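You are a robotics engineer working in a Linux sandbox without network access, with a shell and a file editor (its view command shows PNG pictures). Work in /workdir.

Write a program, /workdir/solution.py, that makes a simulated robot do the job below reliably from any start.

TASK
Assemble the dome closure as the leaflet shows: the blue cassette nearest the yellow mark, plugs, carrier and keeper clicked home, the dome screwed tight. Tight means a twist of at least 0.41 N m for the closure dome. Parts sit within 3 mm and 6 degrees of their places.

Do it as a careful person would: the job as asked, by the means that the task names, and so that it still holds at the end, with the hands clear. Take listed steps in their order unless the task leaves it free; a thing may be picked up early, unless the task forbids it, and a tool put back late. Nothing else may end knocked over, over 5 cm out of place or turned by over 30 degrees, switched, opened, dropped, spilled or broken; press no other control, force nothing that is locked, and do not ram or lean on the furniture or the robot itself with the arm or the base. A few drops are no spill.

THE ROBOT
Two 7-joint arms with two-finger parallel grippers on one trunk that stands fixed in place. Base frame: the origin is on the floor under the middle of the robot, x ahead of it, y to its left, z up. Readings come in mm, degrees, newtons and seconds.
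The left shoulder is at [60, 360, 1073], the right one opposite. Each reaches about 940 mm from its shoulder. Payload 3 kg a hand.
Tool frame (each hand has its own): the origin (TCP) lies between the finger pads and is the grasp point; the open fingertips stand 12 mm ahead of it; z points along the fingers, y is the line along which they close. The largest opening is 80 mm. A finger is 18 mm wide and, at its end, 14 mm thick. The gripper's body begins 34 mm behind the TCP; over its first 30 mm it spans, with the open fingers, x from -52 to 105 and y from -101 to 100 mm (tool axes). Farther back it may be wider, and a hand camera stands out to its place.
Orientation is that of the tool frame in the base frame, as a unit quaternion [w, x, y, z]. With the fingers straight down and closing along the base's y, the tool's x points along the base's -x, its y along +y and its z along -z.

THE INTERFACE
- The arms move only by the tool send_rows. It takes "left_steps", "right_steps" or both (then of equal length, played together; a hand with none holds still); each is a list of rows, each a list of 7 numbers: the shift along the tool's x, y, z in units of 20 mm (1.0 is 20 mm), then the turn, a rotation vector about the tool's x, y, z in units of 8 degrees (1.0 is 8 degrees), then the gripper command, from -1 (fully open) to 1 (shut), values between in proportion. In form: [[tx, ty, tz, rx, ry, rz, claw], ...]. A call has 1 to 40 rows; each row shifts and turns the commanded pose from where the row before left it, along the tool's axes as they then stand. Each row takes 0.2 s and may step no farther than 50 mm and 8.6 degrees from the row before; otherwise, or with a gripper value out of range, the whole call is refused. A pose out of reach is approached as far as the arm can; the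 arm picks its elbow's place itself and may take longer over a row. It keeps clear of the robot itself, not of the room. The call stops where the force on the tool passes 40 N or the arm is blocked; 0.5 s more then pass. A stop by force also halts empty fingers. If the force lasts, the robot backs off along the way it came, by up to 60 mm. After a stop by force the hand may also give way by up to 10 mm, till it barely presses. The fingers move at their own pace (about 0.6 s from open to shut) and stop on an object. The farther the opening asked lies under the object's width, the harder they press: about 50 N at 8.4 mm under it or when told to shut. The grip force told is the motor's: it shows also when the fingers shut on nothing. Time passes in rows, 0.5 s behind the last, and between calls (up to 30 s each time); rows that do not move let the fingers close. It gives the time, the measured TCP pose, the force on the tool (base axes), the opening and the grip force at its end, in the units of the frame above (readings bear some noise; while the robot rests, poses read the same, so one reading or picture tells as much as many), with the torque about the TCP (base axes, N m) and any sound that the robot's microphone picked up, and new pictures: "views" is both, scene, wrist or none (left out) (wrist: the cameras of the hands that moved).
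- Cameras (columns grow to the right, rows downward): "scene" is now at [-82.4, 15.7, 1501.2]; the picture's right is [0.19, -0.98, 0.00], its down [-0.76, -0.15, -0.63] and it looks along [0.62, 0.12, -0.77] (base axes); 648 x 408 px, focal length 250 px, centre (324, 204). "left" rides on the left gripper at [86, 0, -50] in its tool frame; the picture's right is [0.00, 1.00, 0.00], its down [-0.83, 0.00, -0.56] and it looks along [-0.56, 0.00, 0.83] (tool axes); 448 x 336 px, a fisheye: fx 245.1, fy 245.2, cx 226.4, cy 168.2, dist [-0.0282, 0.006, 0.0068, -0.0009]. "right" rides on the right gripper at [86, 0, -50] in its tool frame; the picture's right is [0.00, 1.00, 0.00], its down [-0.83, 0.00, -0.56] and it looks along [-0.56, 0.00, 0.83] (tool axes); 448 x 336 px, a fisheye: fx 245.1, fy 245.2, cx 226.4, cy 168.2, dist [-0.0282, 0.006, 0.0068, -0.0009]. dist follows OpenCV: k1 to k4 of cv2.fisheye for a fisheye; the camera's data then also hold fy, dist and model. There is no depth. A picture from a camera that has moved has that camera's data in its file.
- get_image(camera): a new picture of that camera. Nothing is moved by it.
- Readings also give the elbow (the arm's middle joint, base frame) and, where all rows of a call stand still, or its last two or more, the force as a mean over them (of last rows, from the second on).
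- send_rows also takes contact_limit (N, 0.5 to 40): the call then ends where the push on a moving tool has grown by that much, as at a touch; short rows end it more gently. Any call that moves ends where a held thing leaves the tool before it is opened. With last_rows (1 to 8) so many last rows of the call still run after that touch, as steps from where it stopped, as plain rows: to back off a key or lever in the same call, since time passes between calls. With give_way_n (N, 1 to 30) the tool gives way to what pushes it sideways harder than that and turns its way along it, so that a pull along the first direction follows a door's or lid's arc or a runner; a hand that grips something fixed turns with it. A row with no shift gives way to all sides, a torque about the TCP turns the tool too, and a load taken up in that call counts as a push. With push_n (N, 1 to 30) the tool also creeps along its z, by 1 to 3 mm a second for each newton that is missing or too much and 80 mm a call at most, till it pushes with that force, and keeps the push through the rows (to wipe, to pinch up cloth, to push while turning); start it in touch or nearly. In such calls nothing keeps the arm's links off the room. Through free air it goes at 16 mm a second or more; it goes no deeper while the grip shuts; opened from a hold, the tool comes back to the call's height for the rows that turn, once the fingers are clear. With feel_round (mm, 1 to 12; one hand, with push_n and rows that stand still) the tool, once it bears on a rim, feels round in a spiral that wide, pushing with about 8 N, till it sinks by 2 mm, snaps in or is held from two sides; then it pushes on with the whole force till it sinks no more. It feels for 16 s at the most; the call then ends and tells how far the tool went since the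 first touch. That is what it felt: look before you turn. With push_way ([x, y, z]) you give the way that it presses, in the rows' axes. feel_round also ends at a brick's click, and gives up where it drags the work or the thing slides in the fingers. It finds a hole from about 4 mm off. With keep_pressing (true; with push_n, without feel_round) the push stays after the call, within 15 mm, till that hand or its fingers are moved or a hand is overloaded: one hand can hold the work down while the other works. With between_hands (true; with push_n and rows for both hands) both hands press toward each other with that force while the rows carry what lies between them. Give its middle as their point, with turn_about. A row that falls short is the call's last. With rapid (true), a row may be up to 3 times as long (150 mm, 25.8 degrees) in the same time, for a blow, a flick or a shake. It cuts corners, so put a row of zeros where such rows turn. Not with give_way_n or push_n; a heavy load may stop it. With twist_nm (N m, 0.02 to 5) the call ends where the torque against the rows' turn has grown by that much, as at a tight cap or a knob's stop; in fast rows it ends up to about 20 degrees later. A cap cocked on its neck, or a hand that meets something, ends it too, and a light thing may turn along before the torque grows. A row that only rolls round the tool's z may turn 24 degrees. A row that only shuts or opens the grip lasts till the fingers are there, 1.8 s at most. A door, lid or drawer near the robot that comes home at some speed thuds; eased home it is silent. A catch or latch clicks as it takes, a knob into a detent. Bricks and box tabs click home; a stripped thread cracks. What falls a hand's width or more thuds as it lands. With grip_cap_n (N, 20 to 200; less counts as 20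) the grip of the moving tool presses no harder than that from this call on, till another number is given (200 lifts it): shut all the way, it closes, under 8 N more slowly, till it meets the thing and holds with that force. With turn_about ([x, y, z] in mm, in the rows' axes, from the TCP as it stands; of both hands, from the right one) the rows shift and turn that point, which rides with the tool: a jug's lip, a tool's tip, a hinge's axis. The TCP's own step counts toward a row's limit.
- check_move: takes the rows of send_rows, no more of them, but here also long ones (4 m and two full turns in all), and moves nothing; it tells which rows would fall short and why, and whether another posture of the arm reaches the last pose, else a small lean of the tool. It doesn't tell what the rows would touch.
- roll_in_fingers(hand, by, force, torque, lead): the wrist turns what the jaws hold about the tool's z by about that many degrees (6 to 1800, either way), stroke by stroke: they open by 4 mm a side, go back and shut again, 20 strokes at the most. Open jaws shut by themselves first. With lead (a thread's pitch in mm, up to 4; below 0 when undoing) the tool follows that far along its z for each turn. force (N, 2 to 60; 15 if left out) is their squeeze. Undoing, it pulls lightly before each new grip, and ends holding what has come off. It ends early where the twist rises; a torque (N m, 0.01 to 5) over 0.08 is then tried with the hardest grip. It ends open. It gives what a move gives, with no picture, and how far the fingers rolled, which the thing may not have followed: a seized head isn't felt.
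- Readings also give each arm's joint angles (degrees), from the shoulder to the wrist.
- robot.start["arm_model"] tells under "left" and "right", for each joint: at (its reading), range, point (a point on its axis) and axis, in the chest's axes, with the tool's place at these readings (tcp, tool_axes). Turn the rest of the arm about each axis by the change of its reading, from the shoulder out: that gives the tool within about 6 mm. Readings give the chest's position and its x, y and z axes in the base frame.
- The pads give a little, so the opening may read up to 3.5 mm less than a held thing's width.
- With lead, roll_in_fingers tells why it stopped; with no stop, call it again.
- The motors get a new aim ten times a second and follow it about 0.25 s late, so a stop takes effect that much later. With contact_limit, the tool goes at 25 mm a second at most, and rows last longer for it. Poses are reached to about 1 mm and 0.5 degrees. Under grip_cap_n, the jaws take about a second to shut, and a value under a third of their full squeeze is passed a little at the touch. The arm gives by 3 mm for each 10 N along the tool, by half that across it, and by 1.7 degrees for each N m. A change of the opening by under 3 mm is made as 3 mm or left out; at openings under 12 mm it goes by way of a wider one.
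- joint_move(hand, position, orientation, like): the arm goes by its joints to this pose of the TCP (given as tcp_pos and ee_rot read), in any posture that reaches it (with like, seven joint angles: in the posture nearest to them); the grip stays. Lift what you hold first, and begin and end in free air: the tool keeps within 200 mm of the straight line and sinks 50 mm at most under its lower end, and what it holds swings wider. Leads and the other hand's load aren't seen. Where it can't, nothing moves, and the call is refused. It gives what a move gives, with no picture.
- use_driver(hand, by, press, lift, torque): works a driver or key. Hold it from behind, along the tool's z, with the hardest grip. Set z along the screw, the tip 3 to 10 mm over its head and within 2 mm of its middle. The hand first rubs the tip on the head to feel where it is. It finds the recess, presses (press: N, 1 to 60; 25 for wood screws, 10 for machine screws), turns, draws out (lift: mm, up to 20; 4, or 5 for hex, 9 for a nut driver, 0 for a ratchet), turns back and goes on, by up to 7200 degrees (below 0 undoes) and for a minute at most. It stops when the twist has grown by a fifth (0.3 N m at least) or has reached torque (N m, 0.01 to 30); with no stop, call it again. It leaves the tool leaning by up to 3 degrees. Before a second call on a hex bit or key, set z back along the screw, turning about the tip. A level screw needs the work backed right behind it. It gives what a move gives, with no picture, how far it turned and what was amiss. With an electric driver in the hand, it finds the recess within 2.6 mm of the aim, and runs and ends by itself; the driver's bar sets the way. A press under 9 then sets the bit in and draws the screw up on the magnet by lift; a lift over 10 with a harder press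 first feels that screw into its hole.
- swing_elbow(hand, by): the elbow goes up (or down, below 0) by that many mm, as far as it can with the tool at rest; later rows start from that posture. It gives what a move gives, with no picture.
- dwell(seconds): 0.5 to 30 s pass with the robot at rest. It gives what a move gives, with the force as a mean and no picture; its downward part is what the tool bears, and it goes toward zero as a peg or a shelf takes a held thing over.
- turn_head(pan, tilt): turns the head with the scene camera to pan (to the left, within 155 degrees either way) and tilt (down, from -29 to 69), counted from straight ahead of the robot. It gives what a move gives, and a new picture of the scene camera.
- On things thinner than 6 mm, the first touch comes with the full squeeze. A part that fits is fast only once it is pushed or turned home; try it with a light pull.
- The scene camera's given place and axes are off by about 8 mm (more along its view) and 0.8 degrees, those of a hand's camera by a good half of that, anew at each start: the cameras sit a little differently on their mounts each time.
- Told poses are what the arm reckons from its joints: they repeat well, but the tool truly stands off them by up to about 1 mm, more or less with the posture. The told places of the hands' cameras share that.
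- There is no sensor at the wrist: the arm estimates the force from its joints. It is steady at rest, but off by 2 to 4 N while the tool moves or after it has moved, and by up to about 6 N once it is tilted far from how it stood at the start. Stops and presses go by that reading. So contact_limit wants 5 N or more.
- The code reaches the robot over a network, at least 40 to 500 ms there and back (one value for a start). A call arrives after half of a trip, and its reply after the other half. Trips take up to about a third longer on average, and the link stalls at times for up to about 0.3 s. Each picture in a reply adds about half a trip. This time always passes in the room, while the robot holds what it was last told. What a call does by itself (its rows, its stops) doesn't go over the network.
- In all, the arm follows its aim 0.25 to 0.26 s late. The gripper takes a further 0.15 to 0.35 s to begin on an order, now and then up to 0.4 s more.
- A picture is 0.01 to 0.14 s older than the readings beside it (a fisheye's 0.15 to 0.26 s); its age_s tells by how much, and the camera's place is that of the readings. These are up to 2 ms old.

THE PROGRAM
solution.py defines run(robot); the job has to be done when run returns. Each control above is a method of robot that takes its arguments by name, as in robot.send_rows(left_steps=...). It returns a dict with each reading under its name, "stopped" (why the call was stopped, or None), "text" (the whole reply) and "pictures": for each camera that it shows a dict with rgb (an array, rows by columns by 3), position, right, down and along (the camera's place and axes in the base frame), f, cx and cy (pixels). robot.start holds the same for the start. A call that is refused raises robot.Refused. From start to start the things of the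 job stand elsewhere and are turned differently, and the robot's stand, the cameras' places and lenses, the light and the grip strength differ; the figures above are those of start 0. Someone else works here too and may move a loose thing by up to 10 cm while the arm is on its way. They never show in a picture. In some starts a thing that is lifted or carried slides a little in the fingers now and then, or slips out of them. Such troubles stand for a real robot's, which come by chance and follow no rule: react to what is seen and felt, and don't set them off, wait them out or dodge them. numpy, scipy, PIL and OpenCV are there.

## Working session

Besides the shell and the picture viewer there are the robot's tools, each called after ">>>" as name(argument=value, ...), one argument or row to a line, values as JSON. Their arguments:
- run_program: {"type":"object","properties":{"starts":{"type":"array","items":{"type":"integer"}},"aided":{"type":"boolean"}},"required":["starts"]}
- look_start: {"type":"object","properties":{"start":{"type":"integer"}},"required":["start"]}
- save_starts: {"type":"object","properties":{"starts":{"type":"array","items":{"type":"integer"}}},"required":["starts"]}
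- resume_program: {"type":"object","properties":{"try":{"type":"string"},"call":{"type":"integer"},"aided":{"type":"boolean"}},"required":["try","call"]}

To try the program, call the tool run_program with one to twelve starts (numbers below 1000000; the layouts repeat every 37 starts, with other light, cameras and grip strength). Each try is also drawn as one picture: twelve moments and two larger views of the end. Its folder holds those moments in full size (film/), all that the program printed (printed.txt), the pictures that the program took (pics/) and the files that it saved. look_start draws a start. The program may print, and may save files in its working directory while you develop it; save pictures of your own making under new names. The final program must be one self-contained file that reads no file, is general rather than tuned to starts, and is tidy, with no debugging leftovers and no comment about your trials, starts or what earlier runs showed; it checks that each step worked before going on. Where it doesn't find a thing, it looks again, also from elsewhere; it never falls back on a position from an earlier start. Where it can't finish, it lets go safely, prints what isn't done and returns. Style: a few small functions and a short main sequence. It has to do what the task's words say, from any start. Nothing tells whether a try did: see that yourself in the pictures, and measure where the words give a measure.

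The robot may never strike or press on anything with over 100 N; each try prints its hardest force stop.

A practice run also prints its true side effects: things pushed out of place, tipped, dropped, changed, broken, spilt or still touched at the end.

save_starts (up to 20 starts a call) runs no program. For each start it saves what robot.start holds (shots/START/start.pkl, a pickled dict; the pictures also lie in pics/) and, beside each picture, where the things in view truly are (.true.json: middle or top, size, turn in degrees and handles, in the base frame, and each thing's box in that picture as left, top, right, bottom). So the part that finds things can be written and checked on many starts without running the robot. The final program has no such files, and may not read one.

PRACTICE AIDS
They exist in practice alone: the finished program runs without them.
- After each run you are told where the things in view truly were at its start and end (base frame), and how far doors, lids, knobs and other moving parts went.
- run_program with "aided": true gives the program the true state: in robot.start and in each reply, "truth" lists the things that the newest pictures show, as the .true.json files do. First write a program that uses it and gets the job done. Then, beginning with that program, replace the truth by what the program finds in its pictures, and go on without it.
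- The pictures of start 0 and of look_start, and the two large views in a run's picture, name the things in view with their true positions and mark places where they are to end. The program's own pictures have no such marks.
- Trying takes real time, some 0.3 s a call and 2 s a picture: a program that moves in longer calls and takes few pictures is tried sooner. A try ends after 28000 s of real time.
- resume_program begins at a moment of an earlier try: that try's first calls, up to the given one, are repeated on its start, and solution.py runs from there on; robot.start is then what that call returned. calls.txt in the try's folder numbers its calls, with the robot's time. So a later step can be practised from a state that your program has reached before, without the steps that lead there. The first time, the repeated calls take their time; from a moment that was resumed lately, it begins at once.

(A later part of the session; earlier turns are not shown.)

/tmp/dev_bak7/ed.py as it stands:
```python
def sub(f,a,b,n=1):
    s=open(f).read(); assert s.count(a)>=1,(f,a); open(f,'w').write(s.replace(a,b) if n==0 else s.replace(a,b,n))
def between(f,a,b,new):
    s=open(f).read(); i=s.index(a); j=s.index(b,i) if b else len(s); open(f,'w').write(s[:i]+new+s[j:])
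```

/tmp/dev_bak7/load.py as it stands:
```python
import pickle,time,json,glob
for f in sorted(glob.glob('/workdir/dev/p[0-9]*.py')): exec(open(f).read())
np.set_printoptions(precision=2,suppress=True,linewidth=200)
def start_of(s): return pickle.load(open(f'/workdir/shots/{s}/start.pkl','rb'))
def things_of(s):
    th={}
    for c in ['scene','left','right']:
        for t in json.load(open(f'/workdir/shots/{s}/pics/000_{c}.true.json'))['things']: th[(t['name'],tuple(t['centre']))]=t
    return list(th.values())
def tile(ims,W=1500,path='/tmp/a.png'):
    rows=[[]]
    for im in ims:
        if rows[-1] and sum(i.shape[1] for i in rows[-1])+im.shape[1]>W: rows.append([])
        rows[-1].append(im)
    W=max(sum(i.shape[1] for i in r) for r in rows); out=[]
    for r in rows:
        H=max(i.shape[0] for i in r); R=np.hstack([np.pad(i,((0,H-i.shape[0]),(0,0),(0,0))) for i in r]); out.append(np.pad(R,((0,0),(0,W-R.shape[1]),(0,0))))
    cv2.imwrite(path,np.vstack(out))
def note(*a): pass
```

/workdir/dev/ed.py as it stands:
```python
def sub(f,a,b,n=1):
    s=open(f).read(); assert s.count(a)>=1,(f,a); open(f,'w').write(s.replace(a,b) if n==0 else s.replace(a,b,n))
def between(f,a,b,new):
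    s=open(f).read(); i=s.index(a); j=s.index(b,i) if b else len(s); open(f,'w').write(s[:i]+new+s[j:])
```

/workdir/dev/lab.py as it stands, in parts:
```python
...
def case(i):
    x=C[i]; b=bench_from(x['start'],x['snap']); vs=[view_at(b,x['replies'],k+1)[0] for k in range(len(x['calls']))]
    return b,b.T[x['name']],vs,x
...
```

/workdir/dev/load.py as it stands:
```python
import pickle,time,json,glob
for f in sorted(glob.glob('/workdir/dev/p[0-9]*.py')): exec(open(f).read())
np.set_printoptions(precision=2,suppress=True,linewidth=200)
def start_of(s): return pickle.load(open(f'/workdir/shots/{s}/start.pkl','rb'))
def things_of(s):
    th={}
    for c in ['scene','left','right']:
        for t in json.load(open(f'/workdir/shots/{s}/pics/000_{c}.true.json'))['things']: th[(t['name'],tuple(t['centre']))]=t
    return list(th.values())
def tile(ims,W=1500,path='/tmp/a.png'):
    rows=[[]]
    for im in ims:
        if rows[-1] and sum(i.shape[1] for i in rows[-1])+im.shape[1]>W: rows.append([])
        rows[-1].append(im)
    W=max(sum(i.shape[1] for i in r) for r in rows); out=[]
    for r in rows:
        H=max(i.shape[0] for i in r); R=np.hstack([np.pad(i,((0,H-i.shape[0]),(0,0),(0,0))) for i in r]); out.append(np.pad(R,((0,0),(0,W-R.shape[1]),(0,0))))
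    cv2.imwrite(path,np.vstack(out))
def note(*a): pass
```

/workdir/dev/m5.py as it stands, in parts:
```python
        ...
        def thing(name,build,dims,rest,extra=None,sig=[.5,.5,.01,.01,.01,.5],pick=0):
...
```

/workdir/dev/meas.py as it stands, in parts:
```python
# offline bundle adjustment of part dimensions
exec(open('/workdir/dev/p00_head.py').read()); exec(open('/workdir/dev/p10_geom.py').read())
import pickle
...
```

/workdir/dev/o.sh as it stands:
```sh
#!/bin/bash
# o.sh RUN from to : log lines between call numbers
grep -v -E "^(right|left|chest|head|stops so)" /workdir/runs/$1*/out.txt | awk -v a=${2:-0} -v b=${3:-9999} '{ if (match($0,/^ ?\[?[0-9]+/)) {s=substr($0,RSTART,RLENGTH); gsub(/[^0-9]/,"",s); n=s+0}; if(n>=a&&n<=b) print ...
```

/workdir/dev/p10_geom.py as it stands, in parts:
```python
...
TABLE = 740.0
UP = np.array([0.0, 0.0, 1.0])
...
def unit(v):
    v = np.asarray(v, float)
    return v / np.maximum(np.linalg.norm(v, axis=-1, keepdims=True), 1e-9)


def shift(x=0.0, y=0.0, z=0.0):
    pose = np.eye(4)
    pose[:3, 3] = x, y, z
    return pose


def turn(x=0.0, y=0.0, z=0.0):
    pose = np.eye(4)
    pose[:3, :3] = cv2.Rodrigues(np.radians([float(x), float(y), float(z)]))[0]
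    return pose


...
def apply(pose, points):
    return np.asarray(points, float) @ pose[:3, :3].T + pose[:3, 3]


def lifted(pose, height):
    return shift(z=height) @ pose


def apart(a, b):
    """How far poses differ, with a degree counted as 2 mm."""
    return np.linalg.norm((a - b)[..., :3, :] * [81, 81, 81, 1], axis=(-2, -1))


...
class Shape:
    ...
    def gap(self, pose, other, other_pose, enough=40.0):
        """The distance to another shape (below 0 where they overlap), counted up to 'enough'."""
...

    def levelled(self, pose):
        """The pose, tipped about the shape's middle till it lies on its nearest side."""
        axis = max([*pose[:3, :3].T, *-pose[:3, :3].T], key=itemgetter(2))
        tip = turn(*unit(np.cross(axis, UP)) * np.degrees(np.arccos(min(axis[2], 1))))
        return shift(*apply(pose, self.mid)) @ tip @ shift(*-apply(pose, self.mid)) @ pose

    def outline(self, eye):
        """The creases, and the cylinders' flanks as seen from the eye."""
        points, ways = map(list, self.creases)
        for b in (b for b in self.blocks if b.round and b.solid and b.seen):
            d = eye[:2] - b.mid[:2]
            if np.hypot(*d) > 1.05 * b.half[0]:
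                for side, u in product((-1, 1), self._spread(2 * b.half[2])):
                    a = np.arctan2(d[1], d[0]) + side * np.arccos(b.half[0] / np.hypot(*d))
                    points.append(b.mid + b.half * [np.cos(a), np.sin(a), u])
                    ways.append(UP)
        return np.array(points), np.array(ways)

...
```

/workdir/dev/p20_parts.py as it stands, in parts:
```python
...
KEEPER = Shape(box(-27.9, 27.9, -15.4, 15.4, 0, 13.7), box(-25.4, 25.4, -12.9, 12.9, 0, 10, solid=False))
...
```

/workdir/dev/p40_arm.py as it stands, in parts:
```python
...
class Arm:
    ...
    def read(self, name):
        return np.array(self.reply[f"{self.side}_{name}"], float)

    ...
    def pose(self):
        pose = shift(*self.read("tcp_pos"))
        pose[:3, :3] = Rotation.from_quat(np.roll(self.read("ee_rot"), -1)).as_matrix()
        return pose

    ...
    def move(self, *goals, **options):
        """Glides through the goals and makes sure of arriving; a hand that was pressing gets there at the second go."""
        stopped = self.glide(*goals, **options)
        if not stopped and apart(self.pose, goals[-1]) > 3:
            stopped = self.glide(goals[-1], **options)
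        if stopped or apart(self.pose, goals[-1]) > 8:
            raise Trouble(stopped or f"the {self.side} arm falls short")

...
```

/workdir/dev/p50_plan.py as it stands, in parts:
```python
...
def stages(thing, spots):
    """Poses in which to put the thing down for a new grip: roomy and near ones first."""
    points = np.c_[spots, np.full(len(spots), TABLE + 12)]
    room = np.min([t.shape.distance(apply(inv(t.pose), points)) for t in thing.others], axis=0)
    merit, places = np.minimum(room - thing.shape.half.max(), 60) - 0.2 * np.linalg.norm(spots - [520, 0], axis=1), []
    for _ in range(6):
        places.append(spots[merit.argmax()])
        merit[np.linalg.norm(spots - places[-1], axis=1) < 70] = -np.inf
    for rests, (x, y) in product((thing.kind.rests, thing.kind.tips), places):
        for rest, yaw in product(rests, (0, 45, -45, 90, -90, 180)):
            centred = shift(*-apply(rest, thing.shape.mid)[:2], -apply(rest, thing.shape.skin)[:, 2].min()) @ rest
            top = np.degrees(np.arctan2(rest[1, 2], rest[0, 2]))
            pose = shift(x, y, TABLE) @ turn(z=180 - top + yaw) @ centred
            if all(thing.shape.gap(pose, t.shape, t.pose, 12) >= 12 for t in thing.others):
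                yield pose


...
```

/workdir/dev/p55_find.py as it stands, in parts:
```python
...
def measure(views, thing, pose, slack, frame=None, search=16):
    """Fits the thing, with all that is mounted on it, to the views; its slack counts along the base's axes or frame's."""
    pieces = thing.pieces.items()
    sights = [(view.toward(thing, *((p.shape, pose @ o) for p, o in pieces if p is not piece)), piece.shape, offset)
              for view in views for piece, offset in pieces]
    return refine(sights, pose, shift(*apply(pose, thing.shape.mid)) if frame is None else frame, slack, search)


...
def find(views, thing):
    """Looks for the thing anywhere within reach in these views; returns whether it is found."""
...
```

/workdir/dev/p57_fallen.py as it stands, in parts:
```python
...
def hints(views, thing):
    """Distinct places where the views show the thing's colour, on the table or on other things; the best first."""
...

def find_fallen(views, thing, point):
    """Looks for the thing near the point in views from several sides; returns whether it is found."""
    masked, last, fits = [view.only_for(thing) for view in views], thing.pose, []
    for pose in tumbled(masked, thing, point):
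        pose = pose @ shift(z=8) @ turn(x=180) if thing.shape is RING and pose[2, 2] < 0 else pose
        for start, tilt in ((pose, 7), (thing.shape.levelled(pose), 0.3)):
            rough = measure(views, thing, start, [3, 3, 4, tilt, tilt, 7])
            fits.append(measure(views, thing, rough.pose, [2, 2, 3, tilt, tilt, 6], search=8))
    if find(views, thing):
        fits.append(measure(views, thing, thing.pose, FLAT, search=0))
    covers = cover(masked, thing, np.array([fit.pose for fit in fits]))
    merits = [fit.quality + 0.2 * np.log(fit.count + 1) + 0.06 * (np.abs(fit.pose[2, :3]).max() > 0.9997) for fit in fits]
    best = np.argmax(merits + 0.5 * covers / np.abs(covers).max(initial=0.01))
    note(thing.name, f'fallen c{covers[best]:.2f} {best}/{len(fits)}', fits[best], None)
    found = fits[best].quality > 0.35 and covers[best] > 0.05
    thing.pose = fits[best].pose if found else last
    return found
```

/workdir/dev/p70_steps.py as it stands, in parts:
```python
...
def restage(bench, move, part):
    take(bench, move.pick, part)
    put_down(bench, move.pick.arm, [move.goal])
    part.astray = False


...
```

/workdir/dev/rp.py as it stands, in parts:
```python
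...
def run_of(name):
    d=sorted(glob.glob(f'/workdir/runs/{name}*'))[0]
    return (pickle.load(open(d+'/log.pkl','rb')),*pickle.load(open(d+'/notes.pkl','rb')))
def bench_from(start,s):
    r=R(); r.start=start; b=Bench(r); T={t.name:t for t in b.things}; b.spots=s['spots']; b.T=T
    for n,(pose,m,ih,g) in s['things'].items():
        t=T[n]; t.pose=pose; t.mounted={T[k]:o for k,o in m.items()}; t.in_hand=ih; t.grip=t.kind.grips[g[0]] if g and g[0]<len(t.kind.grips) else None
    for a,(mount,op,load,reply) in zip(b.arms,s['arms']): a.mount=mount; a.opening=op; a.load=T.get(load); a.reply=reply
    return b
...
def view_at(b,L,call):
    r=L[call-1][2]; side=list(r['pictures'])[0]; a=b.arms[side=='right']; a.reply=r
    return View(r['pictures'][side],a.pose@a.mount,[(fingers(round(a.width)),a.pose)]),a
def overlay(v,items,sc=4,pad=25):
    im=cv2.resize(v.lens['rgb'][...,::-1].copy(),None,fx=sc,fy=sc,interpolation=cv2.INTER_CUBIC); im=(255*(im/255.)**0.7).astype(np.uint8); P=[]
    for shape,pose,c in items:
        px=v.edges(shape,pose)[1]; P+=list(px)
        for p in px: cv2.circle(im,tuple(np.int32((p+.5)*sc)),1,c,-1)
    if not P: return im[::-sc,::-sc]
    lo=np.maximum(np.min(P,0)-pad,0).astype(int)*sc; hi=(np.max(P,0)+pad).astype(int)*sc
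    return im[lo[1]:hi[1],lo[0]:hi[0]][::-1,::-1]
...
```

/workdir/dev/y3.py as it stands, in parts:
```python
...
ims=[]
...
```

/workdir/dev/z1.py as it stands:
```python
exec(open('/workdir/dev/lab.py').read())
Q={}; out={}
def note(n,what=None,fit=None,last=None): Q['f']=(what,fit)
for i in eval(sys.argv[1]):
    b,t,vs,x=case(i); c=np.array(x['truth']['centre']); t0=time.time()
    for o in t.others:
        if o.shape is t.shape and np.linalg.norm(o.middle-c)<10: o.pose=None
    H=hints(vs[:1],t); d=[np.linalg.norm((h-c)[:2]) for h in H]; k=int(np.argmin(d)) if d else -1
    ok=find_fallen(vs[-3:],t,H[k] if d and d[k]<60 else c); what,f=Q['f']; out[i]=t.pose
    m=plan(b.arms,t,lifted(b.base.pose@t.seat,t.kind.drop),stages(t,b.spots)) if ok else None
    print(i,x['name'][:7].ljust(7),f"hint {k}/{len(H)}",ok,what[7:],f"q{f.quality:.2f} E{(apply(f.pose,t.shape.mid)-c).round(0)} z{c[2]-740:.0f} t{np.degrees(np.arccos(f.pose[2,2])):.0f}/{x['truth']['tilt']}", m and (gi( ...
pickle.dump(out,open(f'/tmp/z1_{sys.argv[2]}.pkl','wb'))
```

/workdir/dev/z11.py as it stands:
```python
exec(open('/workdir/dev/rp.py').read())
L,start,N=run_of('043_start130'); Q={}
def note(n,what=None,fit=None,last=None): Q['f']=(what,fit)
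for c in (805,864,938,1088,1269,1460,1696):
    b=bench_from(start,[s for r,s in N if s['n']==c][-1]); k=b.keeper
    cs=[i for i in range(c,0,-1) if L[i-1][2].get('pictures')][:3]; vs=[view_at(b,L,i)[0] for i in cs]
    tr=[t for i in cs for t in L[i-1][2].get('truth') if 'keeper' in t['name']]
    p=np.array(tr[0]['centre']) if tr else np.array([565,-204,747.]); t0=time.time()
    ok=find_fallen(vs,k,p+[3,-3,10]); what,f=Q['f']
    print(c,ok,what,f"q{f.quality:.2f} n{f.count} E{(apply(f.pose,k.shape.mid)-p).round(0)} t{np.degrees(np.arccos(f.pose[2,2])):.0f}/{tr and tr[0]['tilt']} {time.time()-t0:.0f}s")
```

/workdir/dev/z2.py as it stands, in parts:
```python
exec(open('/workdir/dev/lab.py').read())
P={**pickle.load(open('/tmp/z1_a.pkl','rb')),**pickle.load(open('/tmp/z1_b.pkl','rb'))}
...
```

```bash
cd /workdir/dev; export OMP_NUM_THREADS=1 OPENBLAS_NUM_THREADS=1; python - <<'E'
from ed import *
between('p10_geom.py','    def levelled(','    def outline(','''    def levelled(self, pose):
        """The pose, tipped about the shape's middle till it lies on its nearest side."""
        axis = max([*pose[:3, :3].T, *-pose[:3, :3].T], key=itemgetter(2))
        tip = turn(*unit(np.cross(axis, UP)) * np.degrees(np.arccos(min(axis[2], 1))))
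        return shift(*apply(pose, self.mid)) @ tip @ shift(*-apply(pose, self.mid)) @ pose

    def grounded(self, pose):
        """The pose, raised or lowered till the shape just touches the table."""
        return lifted(pose, TABLE - apply(pose, self.skin)[:, 2].min())

''')
sub('p50_plan.py','''            centred = shift(*-apply(rest, thing.shape.mid)[:2], -apply(rest, thing.shape.skin)[:, 2].min()) @ rest
''','''            centred = thing.shape.grounded(shift(*-apply(rest, thing.shape.mid)) @ rest)
''')
sub('p50_plan.py','pose = shift(x, y, TABLE) @ turn(z=180','pose = shift(x, y) @ turn(z=180')
between('p57_fallen.py','        for start, tilt in','    if find(','''        level = thing.shape.levelled(pose)
        for start, rise, tilt in ((pose, 4, 7), (level, 4, 0.3), (thing.shape.grounded(level), 0.2, 0.3)):
            rough = measure(views, thing, start, [3, 3, rise, tilt, tilt, 7])
            fits.append(measure(views, thing, rough.pose, [2, 2, rise, tilt, tilt, 6], search=8))
''')
between('p57_fallen.py','    merits = [','    best = np','''    merits = [fit.quality + 0.2 * np.log(fit.count + 1) + 0.05 * (np.abs(fit.pose[2, :3]).max() > 0.9997) +
              0.05 * (apart(thing.shape.grounded(fit.pose), fit.pose) < 1) for fit in fits]
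''')
sub('p70_steps.py','''    part.astray = False
''','''    part.astray = apart(move.goal, part.shape.levelled(move.goal)) > 1
''')
E
sleep 240; cat /tmp/za0.txt /tmp/zb0.txt | cut -c1-110
```

```text
0 green c hint 0/4 True c0.46 11/33 q0.60 E[-0. -0.  0.] z24 t90/90 (4, np.float64(8.6), np.False_) 29s
1 orange  hint 0/2 True c0.72 3/33 q0.71 E[-1.  0. -1.] z3 t90/90 (2, np.float64(2.4), np.True_) 20s
2 blue ca hint 0/3 True c1.13 12/33 q0.65 E[-1. -0. -1.] z16 t90/90 None 21s
3 second  hint 1/3 True c0.96 19/33 q0.76 E[-1. -0.  2.] z8 t90/90 (8, np.float64(2.6), np.False_) 26s
4 keeper  hint 0/5 True c0.69 7/33 q0.63 E[-0.  1.  2.] z7 t180/180 (8, np.float64(5.2), np.False_) 28s
5 carrier hint 0/4 True c0.51 0/32 q0.60 E[-0. -1.  1.] z28 t90/90 (8, np.float64(2.5), np.False_) 24s
6 green c hint 0/4 True c0.38 12/33 q0.64 E[-1. -1. -0.] z40 t179/0 (0, np.float64(0.4), np.True_) 11s
7 orange  hint 0/4 True c0.37 29/33 q0.64 E[-1. -0. -0.] z40 t180/0 (1, np.float64(0.2), np.True_) 15s
8 blue ca hint 0/3 True c1.07 1/33 q0.80 E[-1. -0.  0.] z9 t90/90 (3, np.float64(3.7), np.False_) 17s
9 first p hint 1/4 True c0.83 31/33 q0.74 E[-0. -0.  0.] z8 t90/90 (8, np.float64(2.8), np.False_) 16s
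10 second  hint 0/3 True c0.74 32/33 q0.70 E[121. -38. -29.] z37 t90/180 (8, np.float64(2.7), np.False_) 17s
11 keeper  hint 0/5 True c0.81 32/33 q0.62 E[ 1. -0. -0.] z7 t0/0 (0, np.float64(0.2), np.True_) 13s
12 green c hint 0/4 True c0.47 10/33 q0.76 E[-0.  0.  2.] z24 t90/90 (4, np.float64(6.7), np.False_) 20s
13 orange  hint 0/3 True c0.37 2/33 q0.66 E[0. 1. 1.] z48 t0/0 (0, np.float64(0.2), np.True_) 12s
14 blue ca hint 3/4 True c0.18 32/33 q0.83 E[-1.  0. -1.] z25 t90/90 (4, np.float64(6.5), np.False_) 19s
15 ring    hint 0/3 True c0.91 12/32 q0.69 E[ 1. -0.  1.] z36 t44/43 (0, np.float64(3.3), np.True_) 23s
16 dome    hint 0/4 True c1.48 24/32 q0.60 E[-1. -0. -1.] z54 t96/96 (2, np.float64(0.7), np.True_) 21s
17 second  hint 0/4 True c0.79 8/32 q0.72 E[-2.  1. -2.] z19 t173/180 None 16s
18 green c hint 0/4 True c0.37 4/33 q0.64 E[-0. -0. -3.] z40 t180/0 (1, np.float64(0.5), np.True_) 15s
19 orange  hint 0/4 False c-0.03 3/33 q0.51 E[ 1. -1. -3.] z40 t180/0 None 15s
20 blue ca hint 1/4 True c0.33 1/33 q0.63 E[ 0.  1. -0.] z24 t90/90 (4, np.float64(6.9), np.False_) 24s
21 second  hint 1/4 True c0.99 23/33 q0.54 E[ 0.  0. -0.] z16 t90/90 None 21s
22 first p hint 0/3 True c0.69 3/33 q0.80 E[ 1.  0. -2.] z8 t90/90 (9, np.float64(3.0), np.False_) 16s
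23 dome    hint 0/5 True c1.49 12/32 q0.66 E[ 0. -0. -1.] z53 t101/100 (2, np.float64(0.5), np.True_) 25s
24 green c hint 0/4 True c0.39 8/33 q0.57 E[ 1. -1. -2.] z40 t179/1 (0, np.float64(0.2), np.True_) 19s
25 orange  hint 0/4 True c0.34 22/33 q0.67 E[ 0. -1. -1.] z40 t1/1 (1, np.float64(0.2), np.True_) 22s
26 blue ca hint 0/3 True c1.05 2/33 q0.81 E[-1. -0. -2.] z17 t90/90 None 16s
27 dome    hint 0/4 True c1.46 5/33 q0.77 E[ 0.  0. -0.] z46 t90/90 (3, np.float64(0.4), np.True_) 19s
28 carrier hint 1/4 True c0.56 26/33 q0.61 E[-1. -1. -1.] z15 t90/90 (5, np.float64(1.7), np.False_) 25s
29 keeper  hint 0/3 True c0.73 10/33 q0.55 E[-1. -0.  2.] z13 t62/180 (6, np.float64(1.7), np.True_) 18s
30 ring    hint 1/3 True c0.74 22/32 q0.74 E[-0.  0. -1.] z41 t33/33 (0, np.float64(2.5), np.True_) 31s
31 green c hint 0/5 True c0.77 32/33 q0.76 E[-0.  0.  0.] z3 t90/90 None 20s
32 orange  hint 0/3 True c0.31 25/33 q0.70 E[-0.  1. -1.] z48 t180/0 (1, np.float64(0.2), np.True_) 16s
33 blue ca hint 0/3 True c0.90 24/33 q0.64 E[ 0.  1. -2.] z9 t90/91 (3, np.float64(2.8), np.False_) 12s
34 second  hint 0/4 True c0.90 19/33 q0.69 E[-0.  0.  1.] z8 t90/90 (0, np.float64(1.1), np.True_) 15s
35 carrier hint 0/4 True c0.42 20/33 q0.64 E[-0. -0.  0.] z15 t90/90 (7, np.float64(2.3), np.False_) 21s
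36 first p hint 1/2 True c0.81 13/33 q0.44 E[ 0. -0.  2.] z16 t90/90 None 13s
37 ring    hint 0/3 True c1.13 4/32 q0.67 E[-0.  1.  0.] z20 t18/18 (0, np.float64(2.0), np.True_) 20s
38 green c hint 0/5 True c0.84 32/33 q0.73 E[ 0. -0. -0.] z3 t90/90 None 17s
39 orange  hint 0/3 True c0.67 5/33 q0.71 E[-1. -2.  1.] z3 t90/90 None 16s
40 blue ca hint 0/4 True c1.13 14/33 q0.75 E[-0. -0.  0.] z20 t89/88 None 14s
41 ring    hint 0/2 True c1.10 26/32 q0.71 E[-1.  1.  0.] z19 t12/10 (0, np.float64(1.6), np.True_) 20s
42 dome    hint 0/5 True c1.28 32/33 q0.66 E[-0. -0.  0.] z47 t90/90 (4, np.float64(3.7), np.True_) 16s
43 keeper  hint 0/4 True c0.87 32/33 q0.76 E[-0.  1.  0.] z7 t0/0 (2, np.float64(0.6), np.True_) 17s
44 carrier hint 1/5 True c0.60 7/33 q0.72 E[0. 0. 1.] z15 t90/90 (0, np.float64(1.8), np.True_) 22s
45 green c hint 0/3 True c0.81 13/33 q0.55 E[0. 1. 1.] z3 t90/90 None 14s
46 orange  hint 1/3 True c0.51 8/33 q0.71 E[-0. -1. -1.] z8 t96/97 (3, np.float64(3.0), np.False_) 20s
47 blue ca hint 0/3 True c0.72 18/32 q0.63 E[ 1.  0. -1.] z48 t1/0 (0, np.float64(0.2), np.True_) 23s
48 second  hint 0/3 True c0.54 25/33 q0.46 E[-0.  0.  1.] z8 t90/90 None 20s
49 dome    hint 0/4 True c1.39 27/33 q0.76 E[-0. -0.  0.] z47 t90/90 (2, np.float64(0.3), np.True_) 28s
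50 carrier hint 0/3 True c0.35 3/33 q0.71 E[-0. -0.  1.] z15 t90/90 (8, np.float64(1.9), np.False_) 29s
51 ring    hint 1/3 True c1.10 24/32 q0.64 E[-0.  1.  1.] z33 t4/4 (0, np.float64(0.9), np.True_) 27s
```

```bash
cd /workdir/dev; export OMP_NUM_THREADS=1 OPENBLAS_NUM_THREADS=1; (python z11.py > /tmp/z11.txt; python z1.py "range(0,23)" a > /tmp/za1.txt) & python z1.py "range(23,len(C))" b > /tmp/zb1.txt; wait; cat /tmp/z11.txt; cat /tmp/za1.txt /tmp/zb1.txt | sed 's/np.float64//; s/np\.//' | cut -c1-110
```

```text
Still running in the background as job /tmp/bash_jobs.1000/52fc4d18b53b (pid 13676).
```

```bash
cat /tmp/bash_jobs.1000/52fc4d18b53b/stdout /tmp/bash_jobs.1000/52fc4d18b53b/stderr
```

```text
805 True fallen c0.28 31/49 q0.56 n840 E[-0. -0.  2.] t180/180 18s
864 True fallen c0.10 32/49 q0.57 n840 E[-1. -0. -0.] t180/180 19s
938 True fallen c0.29 48/49 q0.60 n842 E[1. 0. 1.] t180/180 18s
1088 True fallen c0.46 0/49 q0.51 n840 E[2. 2. 7.] t154/[] 22s
1269 True fallen c0.50 9/49 q0.50 n817 E[-1. -0.  6.] t153/180 25s
1460 True fallen c0.33 48/49 q0.56 n801 E[ 1. -1.  3.] t180/180 23s
1696 True fallen c0.27 10/49 q0.70 n658 E[ 0. -0. -0.] t90/90 19s
0 green c hint 0/4 True c0.46 17/49 q0.60 E[-0. -0.  0.] z24 t90/90 (4, (8.6), False_) 24s
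1 orange  hint 0/2 True c0.72 4/49 q0.71 E[-1.  0. -1.] z3 t90/90 (2, (2.4), True_) 17s
2 blue ca hint 0/3 True c1.13 0/49 q0.66 E[-1. -0. -1.] z16 t90/90 None 16s
3 second  hint 1/3 True c0.96 28/49 q0.76 E[-1. -0.  2.] z8 t90/90 (8, (2.6), False_) 25s
4 keeper  hint 0/5 True c0.64 11/49 q0.72 E[-0.  0. -0.] z7 t180/180 (8, (5.2), False_) 22s
5 carrier hint 0/4 True c0.51 0/48 q0.60 E[-0. -1.  1.] z28 t90/90 (8, (2.5), False_) 24s
6 green c hint 0/4 True c0.38 18/49 q0.64 E[-1. -1. -0.] z40 t179/0 (0, (0.4), True_) 17s
7 orange  hint 0/4 True c0.37 44/49 q0.65 E[-1. -0. -0.] z40 t180/0 (1, (0.2), True_) 21s
8 blue ca hint 0/3 True c1.07 1/49 q0.80 E[-1. -0.  0.] z9 t90/90 (3, (3.7), False_) 22s
9 first p hint 1/4 True c0.83 47/49 q0.74 E[-0. -0. -0.] z8 t90/90 (8, (2.8), False_) 19s
10 second  hint 0/3 True c0.74 48/49 q0.70 E[121. -38. -29.] z37 t90/180 (8, (2.7), False_) 18s
11 keeper  hint 0/5 True c0.81 48/49 q0.62 E[ 1. -0. -0.] z7 t0/0 (0, (0.2), True_) 22s
12 green c hint 0/4 True c0.47 3/49 q0.76 E[-0.  0.  2.] z24 t90/90 (4, (6.7), False_) 27s
13 orange  hint 0/3 True c0.37 3/49 q0.66 E[0. 1. 1.] z48 t0/0 (0, (0.2), True_) 14s
14 blue ca hint 3/4 True c0.18 48/49 q0.83 E[-1.  0. -1.] z25 t90/90 (4, (6.5), False_) 18s
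15 ring    hint 0/3 True c0.90 18/48 q0.68 E[ 1. -0.  1.] z36 t44/43 (0, (3.1), True_) 26s
16 dome    hint 0/4 True c1.45 27/48 q0.62 E[-1. -0. -0.] z54 t96/96 (2, (0.8), True_) 21s
17 second  hint 0/4 True c0.79 12/48 q0.72 E[-2.  1. -2.] z19 t173/180 None 13s
18 green c hint 0/4 True c0.37 7/49 q0.64 E[-0. -0. -3.] z40 t180/0 (1, (0.5), True_) 17s
19 orange  hint 0/4 False c0.02 0/49 q0.49 E[-0.  0.  1.] z40 t177/0 None 13s
20 blue ca hint 1/4 True c0.33 1/49 q0.63 E[ 0.  1. -0.] z24 t90/90 (4, (6.9), False_) 20s
21 second  hint 1/4 True c0.99 34/49 q0.53 E[ 0.  0. -1.] z16 t90/90 None 25s
22 first p hint 0/3 True c0.69 4/49 q0.80 E[ 1.  0. -2.] z8 t90/90 (9, (3.0), False_) 18s
23 dome    hint 0/5 True c1.49 0/48 q0.66 E[ 0. -0. -1.] z53 t101/100 (2, (0.5), True_) 22s
24 green c hint 0/4 True c0.39 12/49 q0.57 E[ 1. -1. -2.] z40 t179/1 (0, (0.2), True_) 21s
25 orange  hint 0/4 True c0.32 36/49 q0.68 E[ 0. -1. -1.] z40 t1/1 (1, (0.2), True_) 17s
26 blue ca hint 0/3 True c1.04 18/49 q0.81 E[-1. -0. -2.] z17 t90/90 None 21s
27 dome    hint 0/4 True c1.36 48/49 q0.78 E[0. 0. 0.] z46 t90/90 (3, (0.4), True_) 28s
28 carrier hint 1/4 True c0.58 38/49 q0.56 E[-1. -1. -0.] z15 t90/90 (5, (1.7), False_) 24s
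29 keeper  hint 0/3 True c0.66 6/49 q0.47 E[-0.  0.  7.] z13 t129/180 None 19s
30 ring    hint 1/3 True c0.74 33/48 q0.74 E[-0.  0. -1.] z41 t33/33 (0, (2.6), True_) 29s
31 green c hint 0/5 True c0.77 11/49 q0.76 E[-0.  0.  0.] z3 t90/90 None 17s
32 orange  hint 0/3 True c0.31 37/49 q0.70 E[-0.  1. -1.] z48 t180/0 (1, (0.2), True_) 20s
33 blue ca hint 0/3 True c0.95 15/49 q0.64 E[ 0.  0. -2.] z9 t89/91 None 19s
34 second  hint 0/4 True c0.89 26/49 q0.70 E[-0. -0. -0.] z8 t90/90 (0, (1.1), True_) 15s
35 carrier hint 0/4 True c0.41 41/49 q0.65 E[-0. -0.  0.] z15 t90/90 (7, (2.3), False_) 24s
36 first p hint 1/2 True c0.81 19/49 q0.44 E[ 0. -0.  2.] z16 t90/90 None 18s
37 ring    hint 0/3 True c1.13 6/48 q0.67 E[-0.  1.  0.] z20 t18/18 (0, (2.0), True_) 23s
38 green c hint 0/5 True c0.86 2/49 q0.74 E[-0. -0. -0.] z3 t90/90 None 20s
39 orange  hint 0/3 True c0.67 6/49 q0.71 E[-1. -2.  1.] z3 t90/90 None 16s
40 blue ca hint 0/4 True c1.13 24/49 q0.75 E[-0. -0.  0.] z20 t89/88 None 18s
41 ring    hint 0/2 True c1.10 39/48 q0.71 E[-1.  1.  0.] z19 t12/10 (0, (1.6), True_) 27s
42 dome    hint 0/5 True c1.28 48/49 q0.66 E[-0. -0.  0.] z47 t90/90 (4, (3.7), True_) 21s
43 keeper  hint 0/4 True c0.87 48/49 q0.76 E[-0.  1.  0.] z7 t0/0 (2, (0.6), True_) 15s
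44 carrier hint 1/5 True c0.60 40/49 q0.72 E[0. 0. 1.] z15 t90/90 (0, (1.8), True_) 19s
45 green c hint 0/3 True c0.81 19/49 q0.55 E[0. 1. 1.] z3 t90/90 None 19s
46 orange  hint 1/3 True c0.51 12/49 q0.71 E[-0. -1. -2.] z8 t96/97 (3, (3.0), False_) 16s
47 blue ca hint 0/3 True c0.72 27/48 q0.63 E[ 1.  0. -1.] z48 t1/0 (0, (0.2), True_) 16s
48 second  hint 0/3 True c0.53 20/49 q0.46 E[-0.  0. -0.] z8 t90/90 None 17s
49 dome    hint 0/4 True c1.39 8/49 q0.77 E[-0. -0.  0.] z47 t90/90 (2, (0.3), True_) 19s
50 carrier hint 0/3 True c0.35 7/49 q0.71 E[-0. -0.  1.] z15 t90/90 (8, (1.9), False_) 23s
51 ring    hint 1/3 True c1.10 36/48 q0.64 E[-0.  1.  1.] z33 t4/4 (0, (0.9), True_) 28s
```

```bash
cd /workdir/dev; export OMP_NUM_THREADS=1 OPENBLAS_NUM_THREADS=1; cat > z12.py <<'E'
exec(open('/workdir/dev/rp.py').read())
L,start,N=run_of('043_start130'); ims=[]
for c in (1269,1460):
    b=bench_from(start,[s for r,s in N if s['n']==c][-1]); k=b.keeper
    cs=[i for i in range(c,0,-1) if L[i-1][2].get('pictures')][:3]; vs=[view_at(b,L,i)[0] for i in cs]
    tr=[t for i in cs for t in L[i-1][2].get('truth') if 'keeper' in t['name']][0]
    P=KEEPER.grounded(shift(*tr['centre'])@turn(z=tr['yaw'])@turn(x=180))
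    f=measure(vs,k,P,[2,2,.2,.3,.3,5]); print(c,f.quality,f.count,(f.pose-P)[:3,3],[round(measure([v],k,f.pose,[2,2,.2,.3,.3,5]).quality,2) for v in vs])
    for v in vs:
        im=overlay(v,[(KEEPER,f.pose,(0,0,255))],sc=6,pad=10); ims.append(cv2.resize(im,(440,int(440*im.shape[0]/im.shape[1]))))
tile(ims,1400)
E
python z12.py
```

```text
1269 0.5135453308533836 816 [-0.27  0.24  0.  ] [0.64, 0.56, 0.61]
1460 0.5520810984197205 801 [ 0.   -0.09  0.01] [0.61, 0.67, 0.72]
```

View /tmp/a.png

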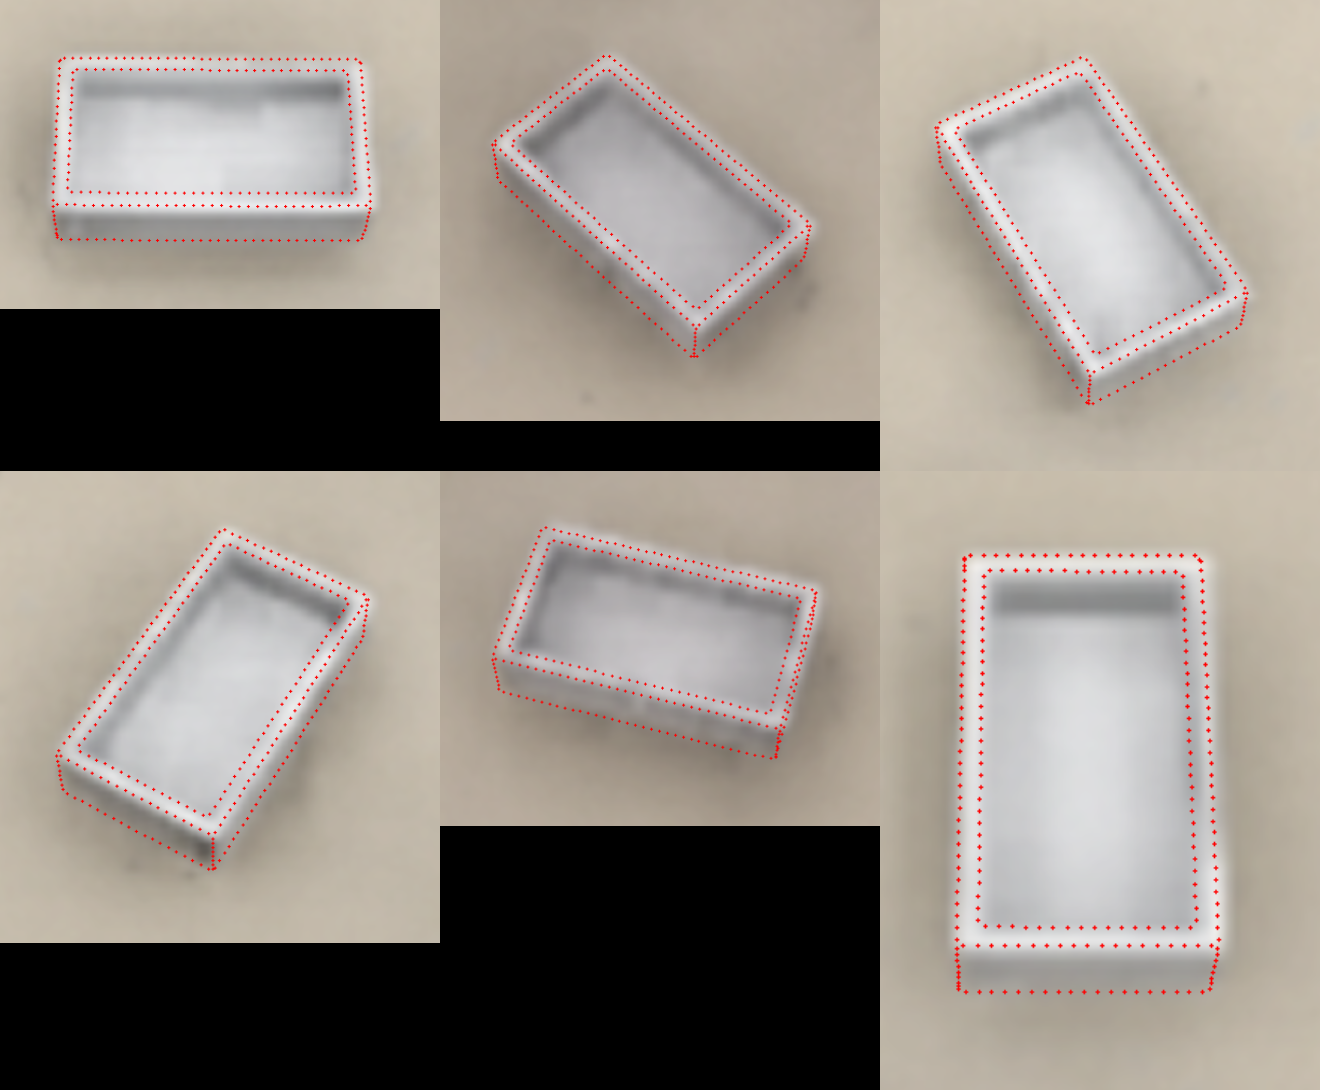

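```bash
cd /workdir/dev; export OMP_NUM_THREADS=1 OPENBLAS_NUM_THREADS=1; cat > z13.py <<'E'
exec(open('/workdir/dev/lab.py').read())
import inspect
def note(*a): pass
src=open('p57_fallen.py').read().replace("    found = fits[best]","    REC.append((fits,covers,thing))\n    found = fits[best]"); exec(src); REC=[]; OUT={}
def rec(tag,p,tilt):
    fits,covers,t=REC[-1]
    OUT[tag]=[(f.quality,f.count,c,np.abs(f.pose[2,:3]).max()>0.9997,(f.pose-t.shape.grounded(f.pose))[2,3],min(t.shape.gap(f.pose,o.shape,o.pose) for o in t.others),np.linalg.norm(apply(f.pose,t.shape.mid)-p),np.degrees(np.arccos(np.clip(f.pose[2,2],-1,1))),tilt) for f,c in zip(fits,covers)]
if sys.argv[2]=='a':
  L,start,N=run_of('043_start130')
  for c in (805,864,938,1088,1269,1460,1696):
    b=bench_from(start,[s for r,s in N if s['n']==c][-1]); k=b.keeper
    cs=[i for i in range(c,0,-1) if L[i-1][2].get('pictures')][:3]; vs=[view_at(b,L,i)[0] for i in cs]
    tr=[t for i in cs for t in L[i-1][2].get('truth') if 'keeper' in t['name']]
    p=np.array(tr[0]['centre']) if tr else np.array([565,-204,747.])
    find_fallen(vs,k,p+[3,-3,10]); rec(f'keeper {c}',p,tr[0]['tilt'] if tr else 180)
for i in eval(sys.argv[1]):
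    b,t,vs,x=case(i); c=np.array(x['truth']['centre'])
    for o in t.others:
        if o.shape is t.shape and np.linalg.norm(o.middle-c)<10: o.pose=None
    H=hints(vs[:1],t); d=[np.linalg.norm((h-c)[:2]) for h in H]; k=int(np.argmin(d)) if d else -1
    find_fallen(vs[-3:],t,H[k] if d and d[k]<60 else c); rec(f'{t.name} {i}',c,x['truth']['tilt'])
pickle.dump(OUT,open(f'/tmp/z13{sys.argv[2]}.pkl','wb'))
E
python z13.py "range(0,22)" a & python z13.py "range(22,len(C))" b; wait; ls -la /tmp/z13*
```

```text
-rw-r--r-- 1 agent agent 162261 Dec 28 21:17 /tmp/z13a.pkl
-rw-r--r-- 1 agent agent 167628 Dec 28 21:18 /tmp/z13b.pkl
```

```bash
cd /workdir/dev; cat > z14.py <<'E'
import pickle,numpy as np,itertools
O={**pickle.load(open('/tmp/z13a.pkl','rb')),**pickle.load(open('/tmp/z13b.pkl','rb'))}; O.pop('second plug 10')
def ev(wc,wl,wg,ws,show=False):
    bad=[]
    for k,v in O.items():
        q,n,c,lev,h,gap,e,t,tt=np.array(v,float).T
        m=q+.2*np.log(n+1)+wc*c/max(np.abs(c).max(),.01)+wl*lev+wg*lev*(np.abs(h)<1)+ws*((np.abs(h)<2.5)*(lev>0)|(gap<4))
        i=m.argmax(); dt=abs(t[i]-tt[i]); dt=min(dt,abs(180-t[i]-tt[i])) if 'cass' in k or 'ring' in k else dt
        if e[i]>2.6 or dt>4: bad.append(f"{k}:e{e[i]:.1f} t{t[i]:.0f}/{tt[i]:.0f}")
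    return bad
for p in [(.5,.06,0,0),(.5,.05,.05,0),(.3,.05,.05,0),(.2,.05,.05,0),(.5,.05,.1,0),(.5,.05,.15,0),(.5,.05,.03,.15),(.3,.05,.03,.1),(.3,.05,.03,.2),(.3,0,.1,0),(.2,0,.1,0),(.3,0,.13,0)]:
    b=ev(*p); print(p,len(b),b)
for k in ('keeper 1269','keeper 1088','keeper 29','keeper 1460'):
    v=np.array(O[k],float); print(k); np.set_printoptions(precision=2,suppress=True,linewidth=150)
    print(v[np.argsort(-(v[:,0]+.2*np.log(v[:,1]+1)+.5*v[:,2]/np.abs(v[:,2]).max()))[:2]]); print(v[np.argsort(v[:,6]+abs(v[:,7]-v[:,8])/5)[:2]])
E
python z14.py
```

```text
(0.5, 0.06, 0, 0) 6 ['keeper 1088:e7.8 t154/180', 'keeper 1269:e5.6 t153/180', 'keeper 1460:e3.6 t180/180', 'second plug 17:e2.5 t173/180', 'green cassette 18:e2.9 t180/0', 'keeper 29:e7.3 t129/180']
(0.5, 0.05, 0.05, 0) 6 ['keeper 1088:e7.8 t154/180', 'keeper 1269:e5.6 t153/180', 'keeper 1460:e3.6 t180/180', 'second plug 17:e2.5 t173/180', 'green cassette 18:e2.9 t180/0', 'keeper 29:e7.7 t90/180']
(0.3, 0.05, 0.05, 0) 4 ['keeper 1088:e7.8 t154/180', 'second plug 17:e2.5 t173/180', 'green cassette 18:e2.9 t180/0', 'keeper 29:e7.7 t90/180']
(0.2, 0.05, 0.05, 0) 5 ['keeper 1088:e7.8 t154/180', 'second plug 17:e8.4 t0/180', 'green cassette 18:e2.9 t180/0', 'keeper 29:e6.4 t0/180', 'first plug 36:e223.6 t90/90']
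(0.5, 0.05, 0.1, 0) 4 ['keeper 1088:e7.8 t154/180', 'second plug 17:e2.5 t173/180', 'green cassette 18:e2.9 t180/0', 'keeper 29:e7.7 t90/180']
(0.5, 0.05, 0.15, 0) 3 ['keeper 1088:e7.8 t154/180', 'second plug 17:e8.4 t0/180', 'keeper 29:e7.7 t90/180']
(0.5, 0.05, 0.03, 0.15) 3 ['keeper 1088:e4.3 t180/180', 'second plug 17:e2.5 t173/180', 'keeper 29:e7.7 t90/180']
(0.3, 0.05, 0.03, 0.1) 4 ['keeper 1088:e4.3 t180/180', 'second plug 17:e2.5 t173/180', 'orange cassette 19:e2.8 t180/0', 'keeper 29:e7.7 t90/180']
(0.3, 0.05, 0.03, 0.2) 4 ['keeper 1088:e4.3 t180/180', 'second plug 17:e2.5 t173/180', 'orange cassette 19:e2.8 t180/0', 'keeper 29:e7.7 t90/180']
(0.3, 0, 0.1, 0) 5 ['keeper 1088:e7.8 t154/180', 'second plug 17:e2.5 t173/180', 'green cassette 18:e2.9 t180/0', 'keeper 29:e7.7 t90/180', 'first plug 36:e223.6 t90/90']
(0.2, 0, 0.1, 0) 5 ['keeper 1088:e7.8 t154/180', 'second plug 17:e8.4 t0/180', 'green cassette 18:e2.9 t180/0', 'keeper 29:e6.4 t0/180', 'first plug 36:e223.6 t90/90']
(0.3, 0, 0.13, 0) 4 ['keeper 1088:e7.8 t154/180', 'second plug 17:e8.4 t0/180', 'keeper 29:e7.7 t90/180', 'first plug 36:e223.6 t90/90']
keeper 1269
[[  0.5  817.     0.5    0.    -0.85  40.     5.58 152.62 180.  ]
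 [  0.51 815.     0.49   0.    -0.96  40.     5.85 150.65 180.  ]]
[[  0.51 816.     0.29   1.     0.    40.     0.5  179.99 180.  ]
 [  0.52 816.     0.29   1.     0.    40.     0.51 179.99 180.  ]]
keeper 1088
[[  0.51 840.     0.46   0.     0.99  40.     7.76 154.21 180.  ]
 [  0.49 840.     0.46   0.     0.47  40.     7.61 153.42 180.  ]]
[[  0.46 840.     0.33   1.     1.81  40.     4.2  180.   180.  ]
 [  0.44 840.     0.28   1.     0.01  40.     4.22 179.99 180.  ]]
keeper 29
[[  0.47 840.     0.66   0.     0.95  10.89   7.26 129.06 180.  ]
 [  0.47 817.     0.68   0.     1.32  10.77   6.78 130.63 180.  ]]
[[  0.32 815.     0.77   0.    -1.19  11.36   3.47 124.04 180.  ]
 [  0.38 816.     0.66   0.    -0.13  10.99   5.33 128.82 180.  ]]
keeper 1460
[[  0.46 840.     0.42   0.    -1.04  40.     7.03 142.54 180.  ]
 [  0.56 801.     0.33   1.     3.5   40.     3.6  179.99 180.  ]]
[[  0.55 801.     0.29   1.     0.01  40.     0.18 179.99 180.  ]
 [  0.55 801.     0.29   1.     0.01  40.     0.19 179.99 180.  ]]
```

```bash
cd /workdir/dev; export OMP_NUM_THREADS=1 OPENBLAS_NUM_THREADS=1; sed -i 's/np.abs(h)<2.5/np.abs(h)<1/; s/^for p in \[.*/for p in [(.5,.05,0,.15),(.5,.05,0,.18),(.5,.05,0,.25),(.5,0,0,.2),(.4,.05,0,.15)]:/' z14.py; python z14.py | head -5; python - <<'E'
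from ed import *
between('p57_fallen.py','    merits = [','    best = np','''    merits = [fit.quality + 0.2 * np.log(fit.count + 1) + steadiness(thing, fit.pose) for fit in fits]
''')
sub('p57_fallen.py','def find_fallen(','''def steadiness(thing, pose):
    """A bonus for a pose that is level, and one for lying flat on the table or against another thing."""
    level = np.abs(pose[2, :3]).max() > 0.9997
    flat = level and apart(thing.shape.grounded(pose), pose) < 1
    return 0.05 * level + 0.18 * (flat or any(thing.shape.gap(pose, t.shape, t.pose, 4) < 4 for t in thing.others))


def find_fallen(''')
E
python z11.py; ./o.sh 043_start138 | grep -E "blue" | grep -v -E "loose|tracked" | cut -c1-130 | head -70
```

```text
(0.5, 0.05, 0, 0.15) 3 ['keeper 1088:e7.8 t154/180', 'second plug 17:e2.5 t173/180', 'keeper 29:e7.7 t90/180']
(0.5, 0.05, 0, 0.18) 3 ['keeper 1088:e7.8 t154/180', 'second plug 17:e2.5 t173/180', 'keeper 29:e7.7 t90/180']
(0.5, 0.05, 0, 0.25) 3 ['keeper 1088:e4.2 t180/180', 'second plug 17:e2.5 t173/180', 'keeper 29:e7.7 t90/180']
(0.5, 0, 0, 0.2) 4 ['keeper 1088:e7.8 t154/180', 'second plug 17:e2.5 t173/180', 'keeper 29:e7.7 t90/180', 'second plug 48:e2.1 t98/90']
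(0.4, 0.05, 0, 0.15) 3 ['keeper 1088:e7.8 t154/180', 'second plug 17:e2.5 t173/180', 'keeper 29:e7.7 t90/180']
805 True fallen c0.23 14/49 q0.51 n840 E[-0. -1. -0.] t180/180 23s
864 True fallen c0.10 32/49 q0.57 n840 E[-1. -0. -0.] t180/180 19s
938 True fallen c0.29 48/49 q0.60 n842 E[1. 0. 1.] t180/180 16s
1088 True fallen c0.46 0/49 q0.51 n840 E[2. 2. 7.] t154/[] 22s
1269 True fallen c0.35 7/49 q0.52 n816 E[-1.  0.  1.] t180/180 18s
1460 True fallen c0.29 20/49 q0.55 n801 E[ 0. -0. -0.] t180/180 17s
1696 True fallen c0.27 10/49 q0.70 n658 E[ 0. -0. -0.] t90/90 20s
 614 PLAN blue cassette left [1] 0.7 direct
 626 blue cassette held q0.69 n114 [-0.2 -0.1 -0.5 0. -0.6 0. ] E[1. 0. -1.]
 627 CHAOS blue cassette [668.4 218.7 792. 0.3 0.1 -84.8]
blue cassette: dropped on purpose; trying again
 672 blue cassette fallen c0.40 14/32 q0.66 n404 [672.3 172.6 801.7 -90.8 81.8 59.9] E[-0. 1. 0.]
 672 PLAN blue cassette left [1] 1.9 direct
blue cassette: stopped in row 5 (left hand): touch by as much as was asked; the commanded pose now lies on the row's line, as far 
 713 PLAN blue cassette left [1] 2.6 direct
blue cassette: stopped in row 6 (left hand): touch by as much as was asked; the commanded pose now lies on the row's line, as far 
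 743 PLAN blue cassette right [2] 2.7 [450. -20. 740. 0. 0. 180.]
blue cassette: the blue cassette isn't held as it should be; trying again
 820 blue cassette fallen c0.55 6/32 q0.66 n407 [665.2 246.9 770.7 49. 54. -74.5] E[-0. 1. 0.]
 820 PLAN blue cassette left [1] 2.9 [450. -20. 740. 0. 0. 180.]
blue cassette: stopped in row 6 (left hand): touch by as much as was asked; the commanded pose now lies on the row's line, as far 
 849 PLAN blue cassette right [2] 3.4 [450. -20. 740. -0. -0. -135.]
blue cassette: the blue cassette isn't held as it should be; trying again
 936 blue cassette fallen c0.56 10/32 q0.66 n413 [671.9 174.2 800.4 -90.5 81.3 59.1] E[-0. 2. -1.]
 936 PLAN blue cassette left [2] 3.5 direct
blue cassette: the blue cassette isn't held as it should be; trying again
 1000 blue cassette fallen c0.49 14/32 q0.77 n383 [671.7 174.2 800.3 -89.4 81.2 59.9] E[-0. 2. -0.]
 1000 PLAN blue cassette left [1] 3.9 [450. -20. 740. 0. 0. 180.]
blue cassette: stopped in row 6 (left hand): touch by as much as was asked; the commanded pose now lies on the row's line, as far 
 1032 PLAN blue cassette right [2] 4.2 [450. -20. 740. -0. -0. -135.]
blue cassette: the blue cassette isn't held as it should be; trying again
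 1095 blue cassette fallen c0.57 6/32 q0.64 n413 [671.4 174.2 801. -90. 83.5 60.7] E[-1. 2. -1.]
 1095 PLAN blue cassette left [1] 4.3 [450. -20. 740. 0. 0. 180.]
blue cassette: stopped in row 6 (left hand): touch by as much as was asked; the commanded pose now lies on the row's line, as far 
 1127 PLAN blue cassette left [2] 4.9 direct
blue cassette: the blue cassette isn't held as it should be; trying again
 1196 blue cassette fallen c0.40 8/32 q0.74 n394 [671.6 174.4 799.9 -88.9 81.9 60.5] E[-0. 2. -1.]
 1196 PLAN blue cassette right [2] 5.0 [450. -20. 740. -0. -0. -135.]
blue cassette: the blue cassette isn't held as it should be; trying again
 1277 blue cassette found q0.47 n353 [-0.2 9.7 -52.5 0.3 0.1 -0.4] E[-2. 20. -6.]
 1277 blue cassette fallen c0.40 18/33 q0.75 n432 [665.4 246.6 771.6 50. 54.6 -73.6] E[-0. 1. 0.]
 1277 PLAN blue cassette left [1] 5.3 [450. -20. 740. 0. 0. 180.]
blue cassette: stopped in row 6 (left hand): touch by as much as was asked; the commanded pose now lies on the row's line, as far 
 1310 PLAN blue cassette left [1] 5.7 [450. -20. 740. 0. 0. -0.]
blue cassette: stopped in row 6 (left hand): touch by as much as was asked; the commanded pose now lies on the row's line, as far 
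 1343 PLAN blue cassette right [2] 5.8 [450. -20. 740. -0. -0. -135.]
blue cassette: the blue cassette isn't held as it should be; trying again
Stopped: blue cassette FAILED [('blue splice cassette', [669.0, 209.0, 786.0], 67)]. Not done: the blue cassette isn't set in, the
```

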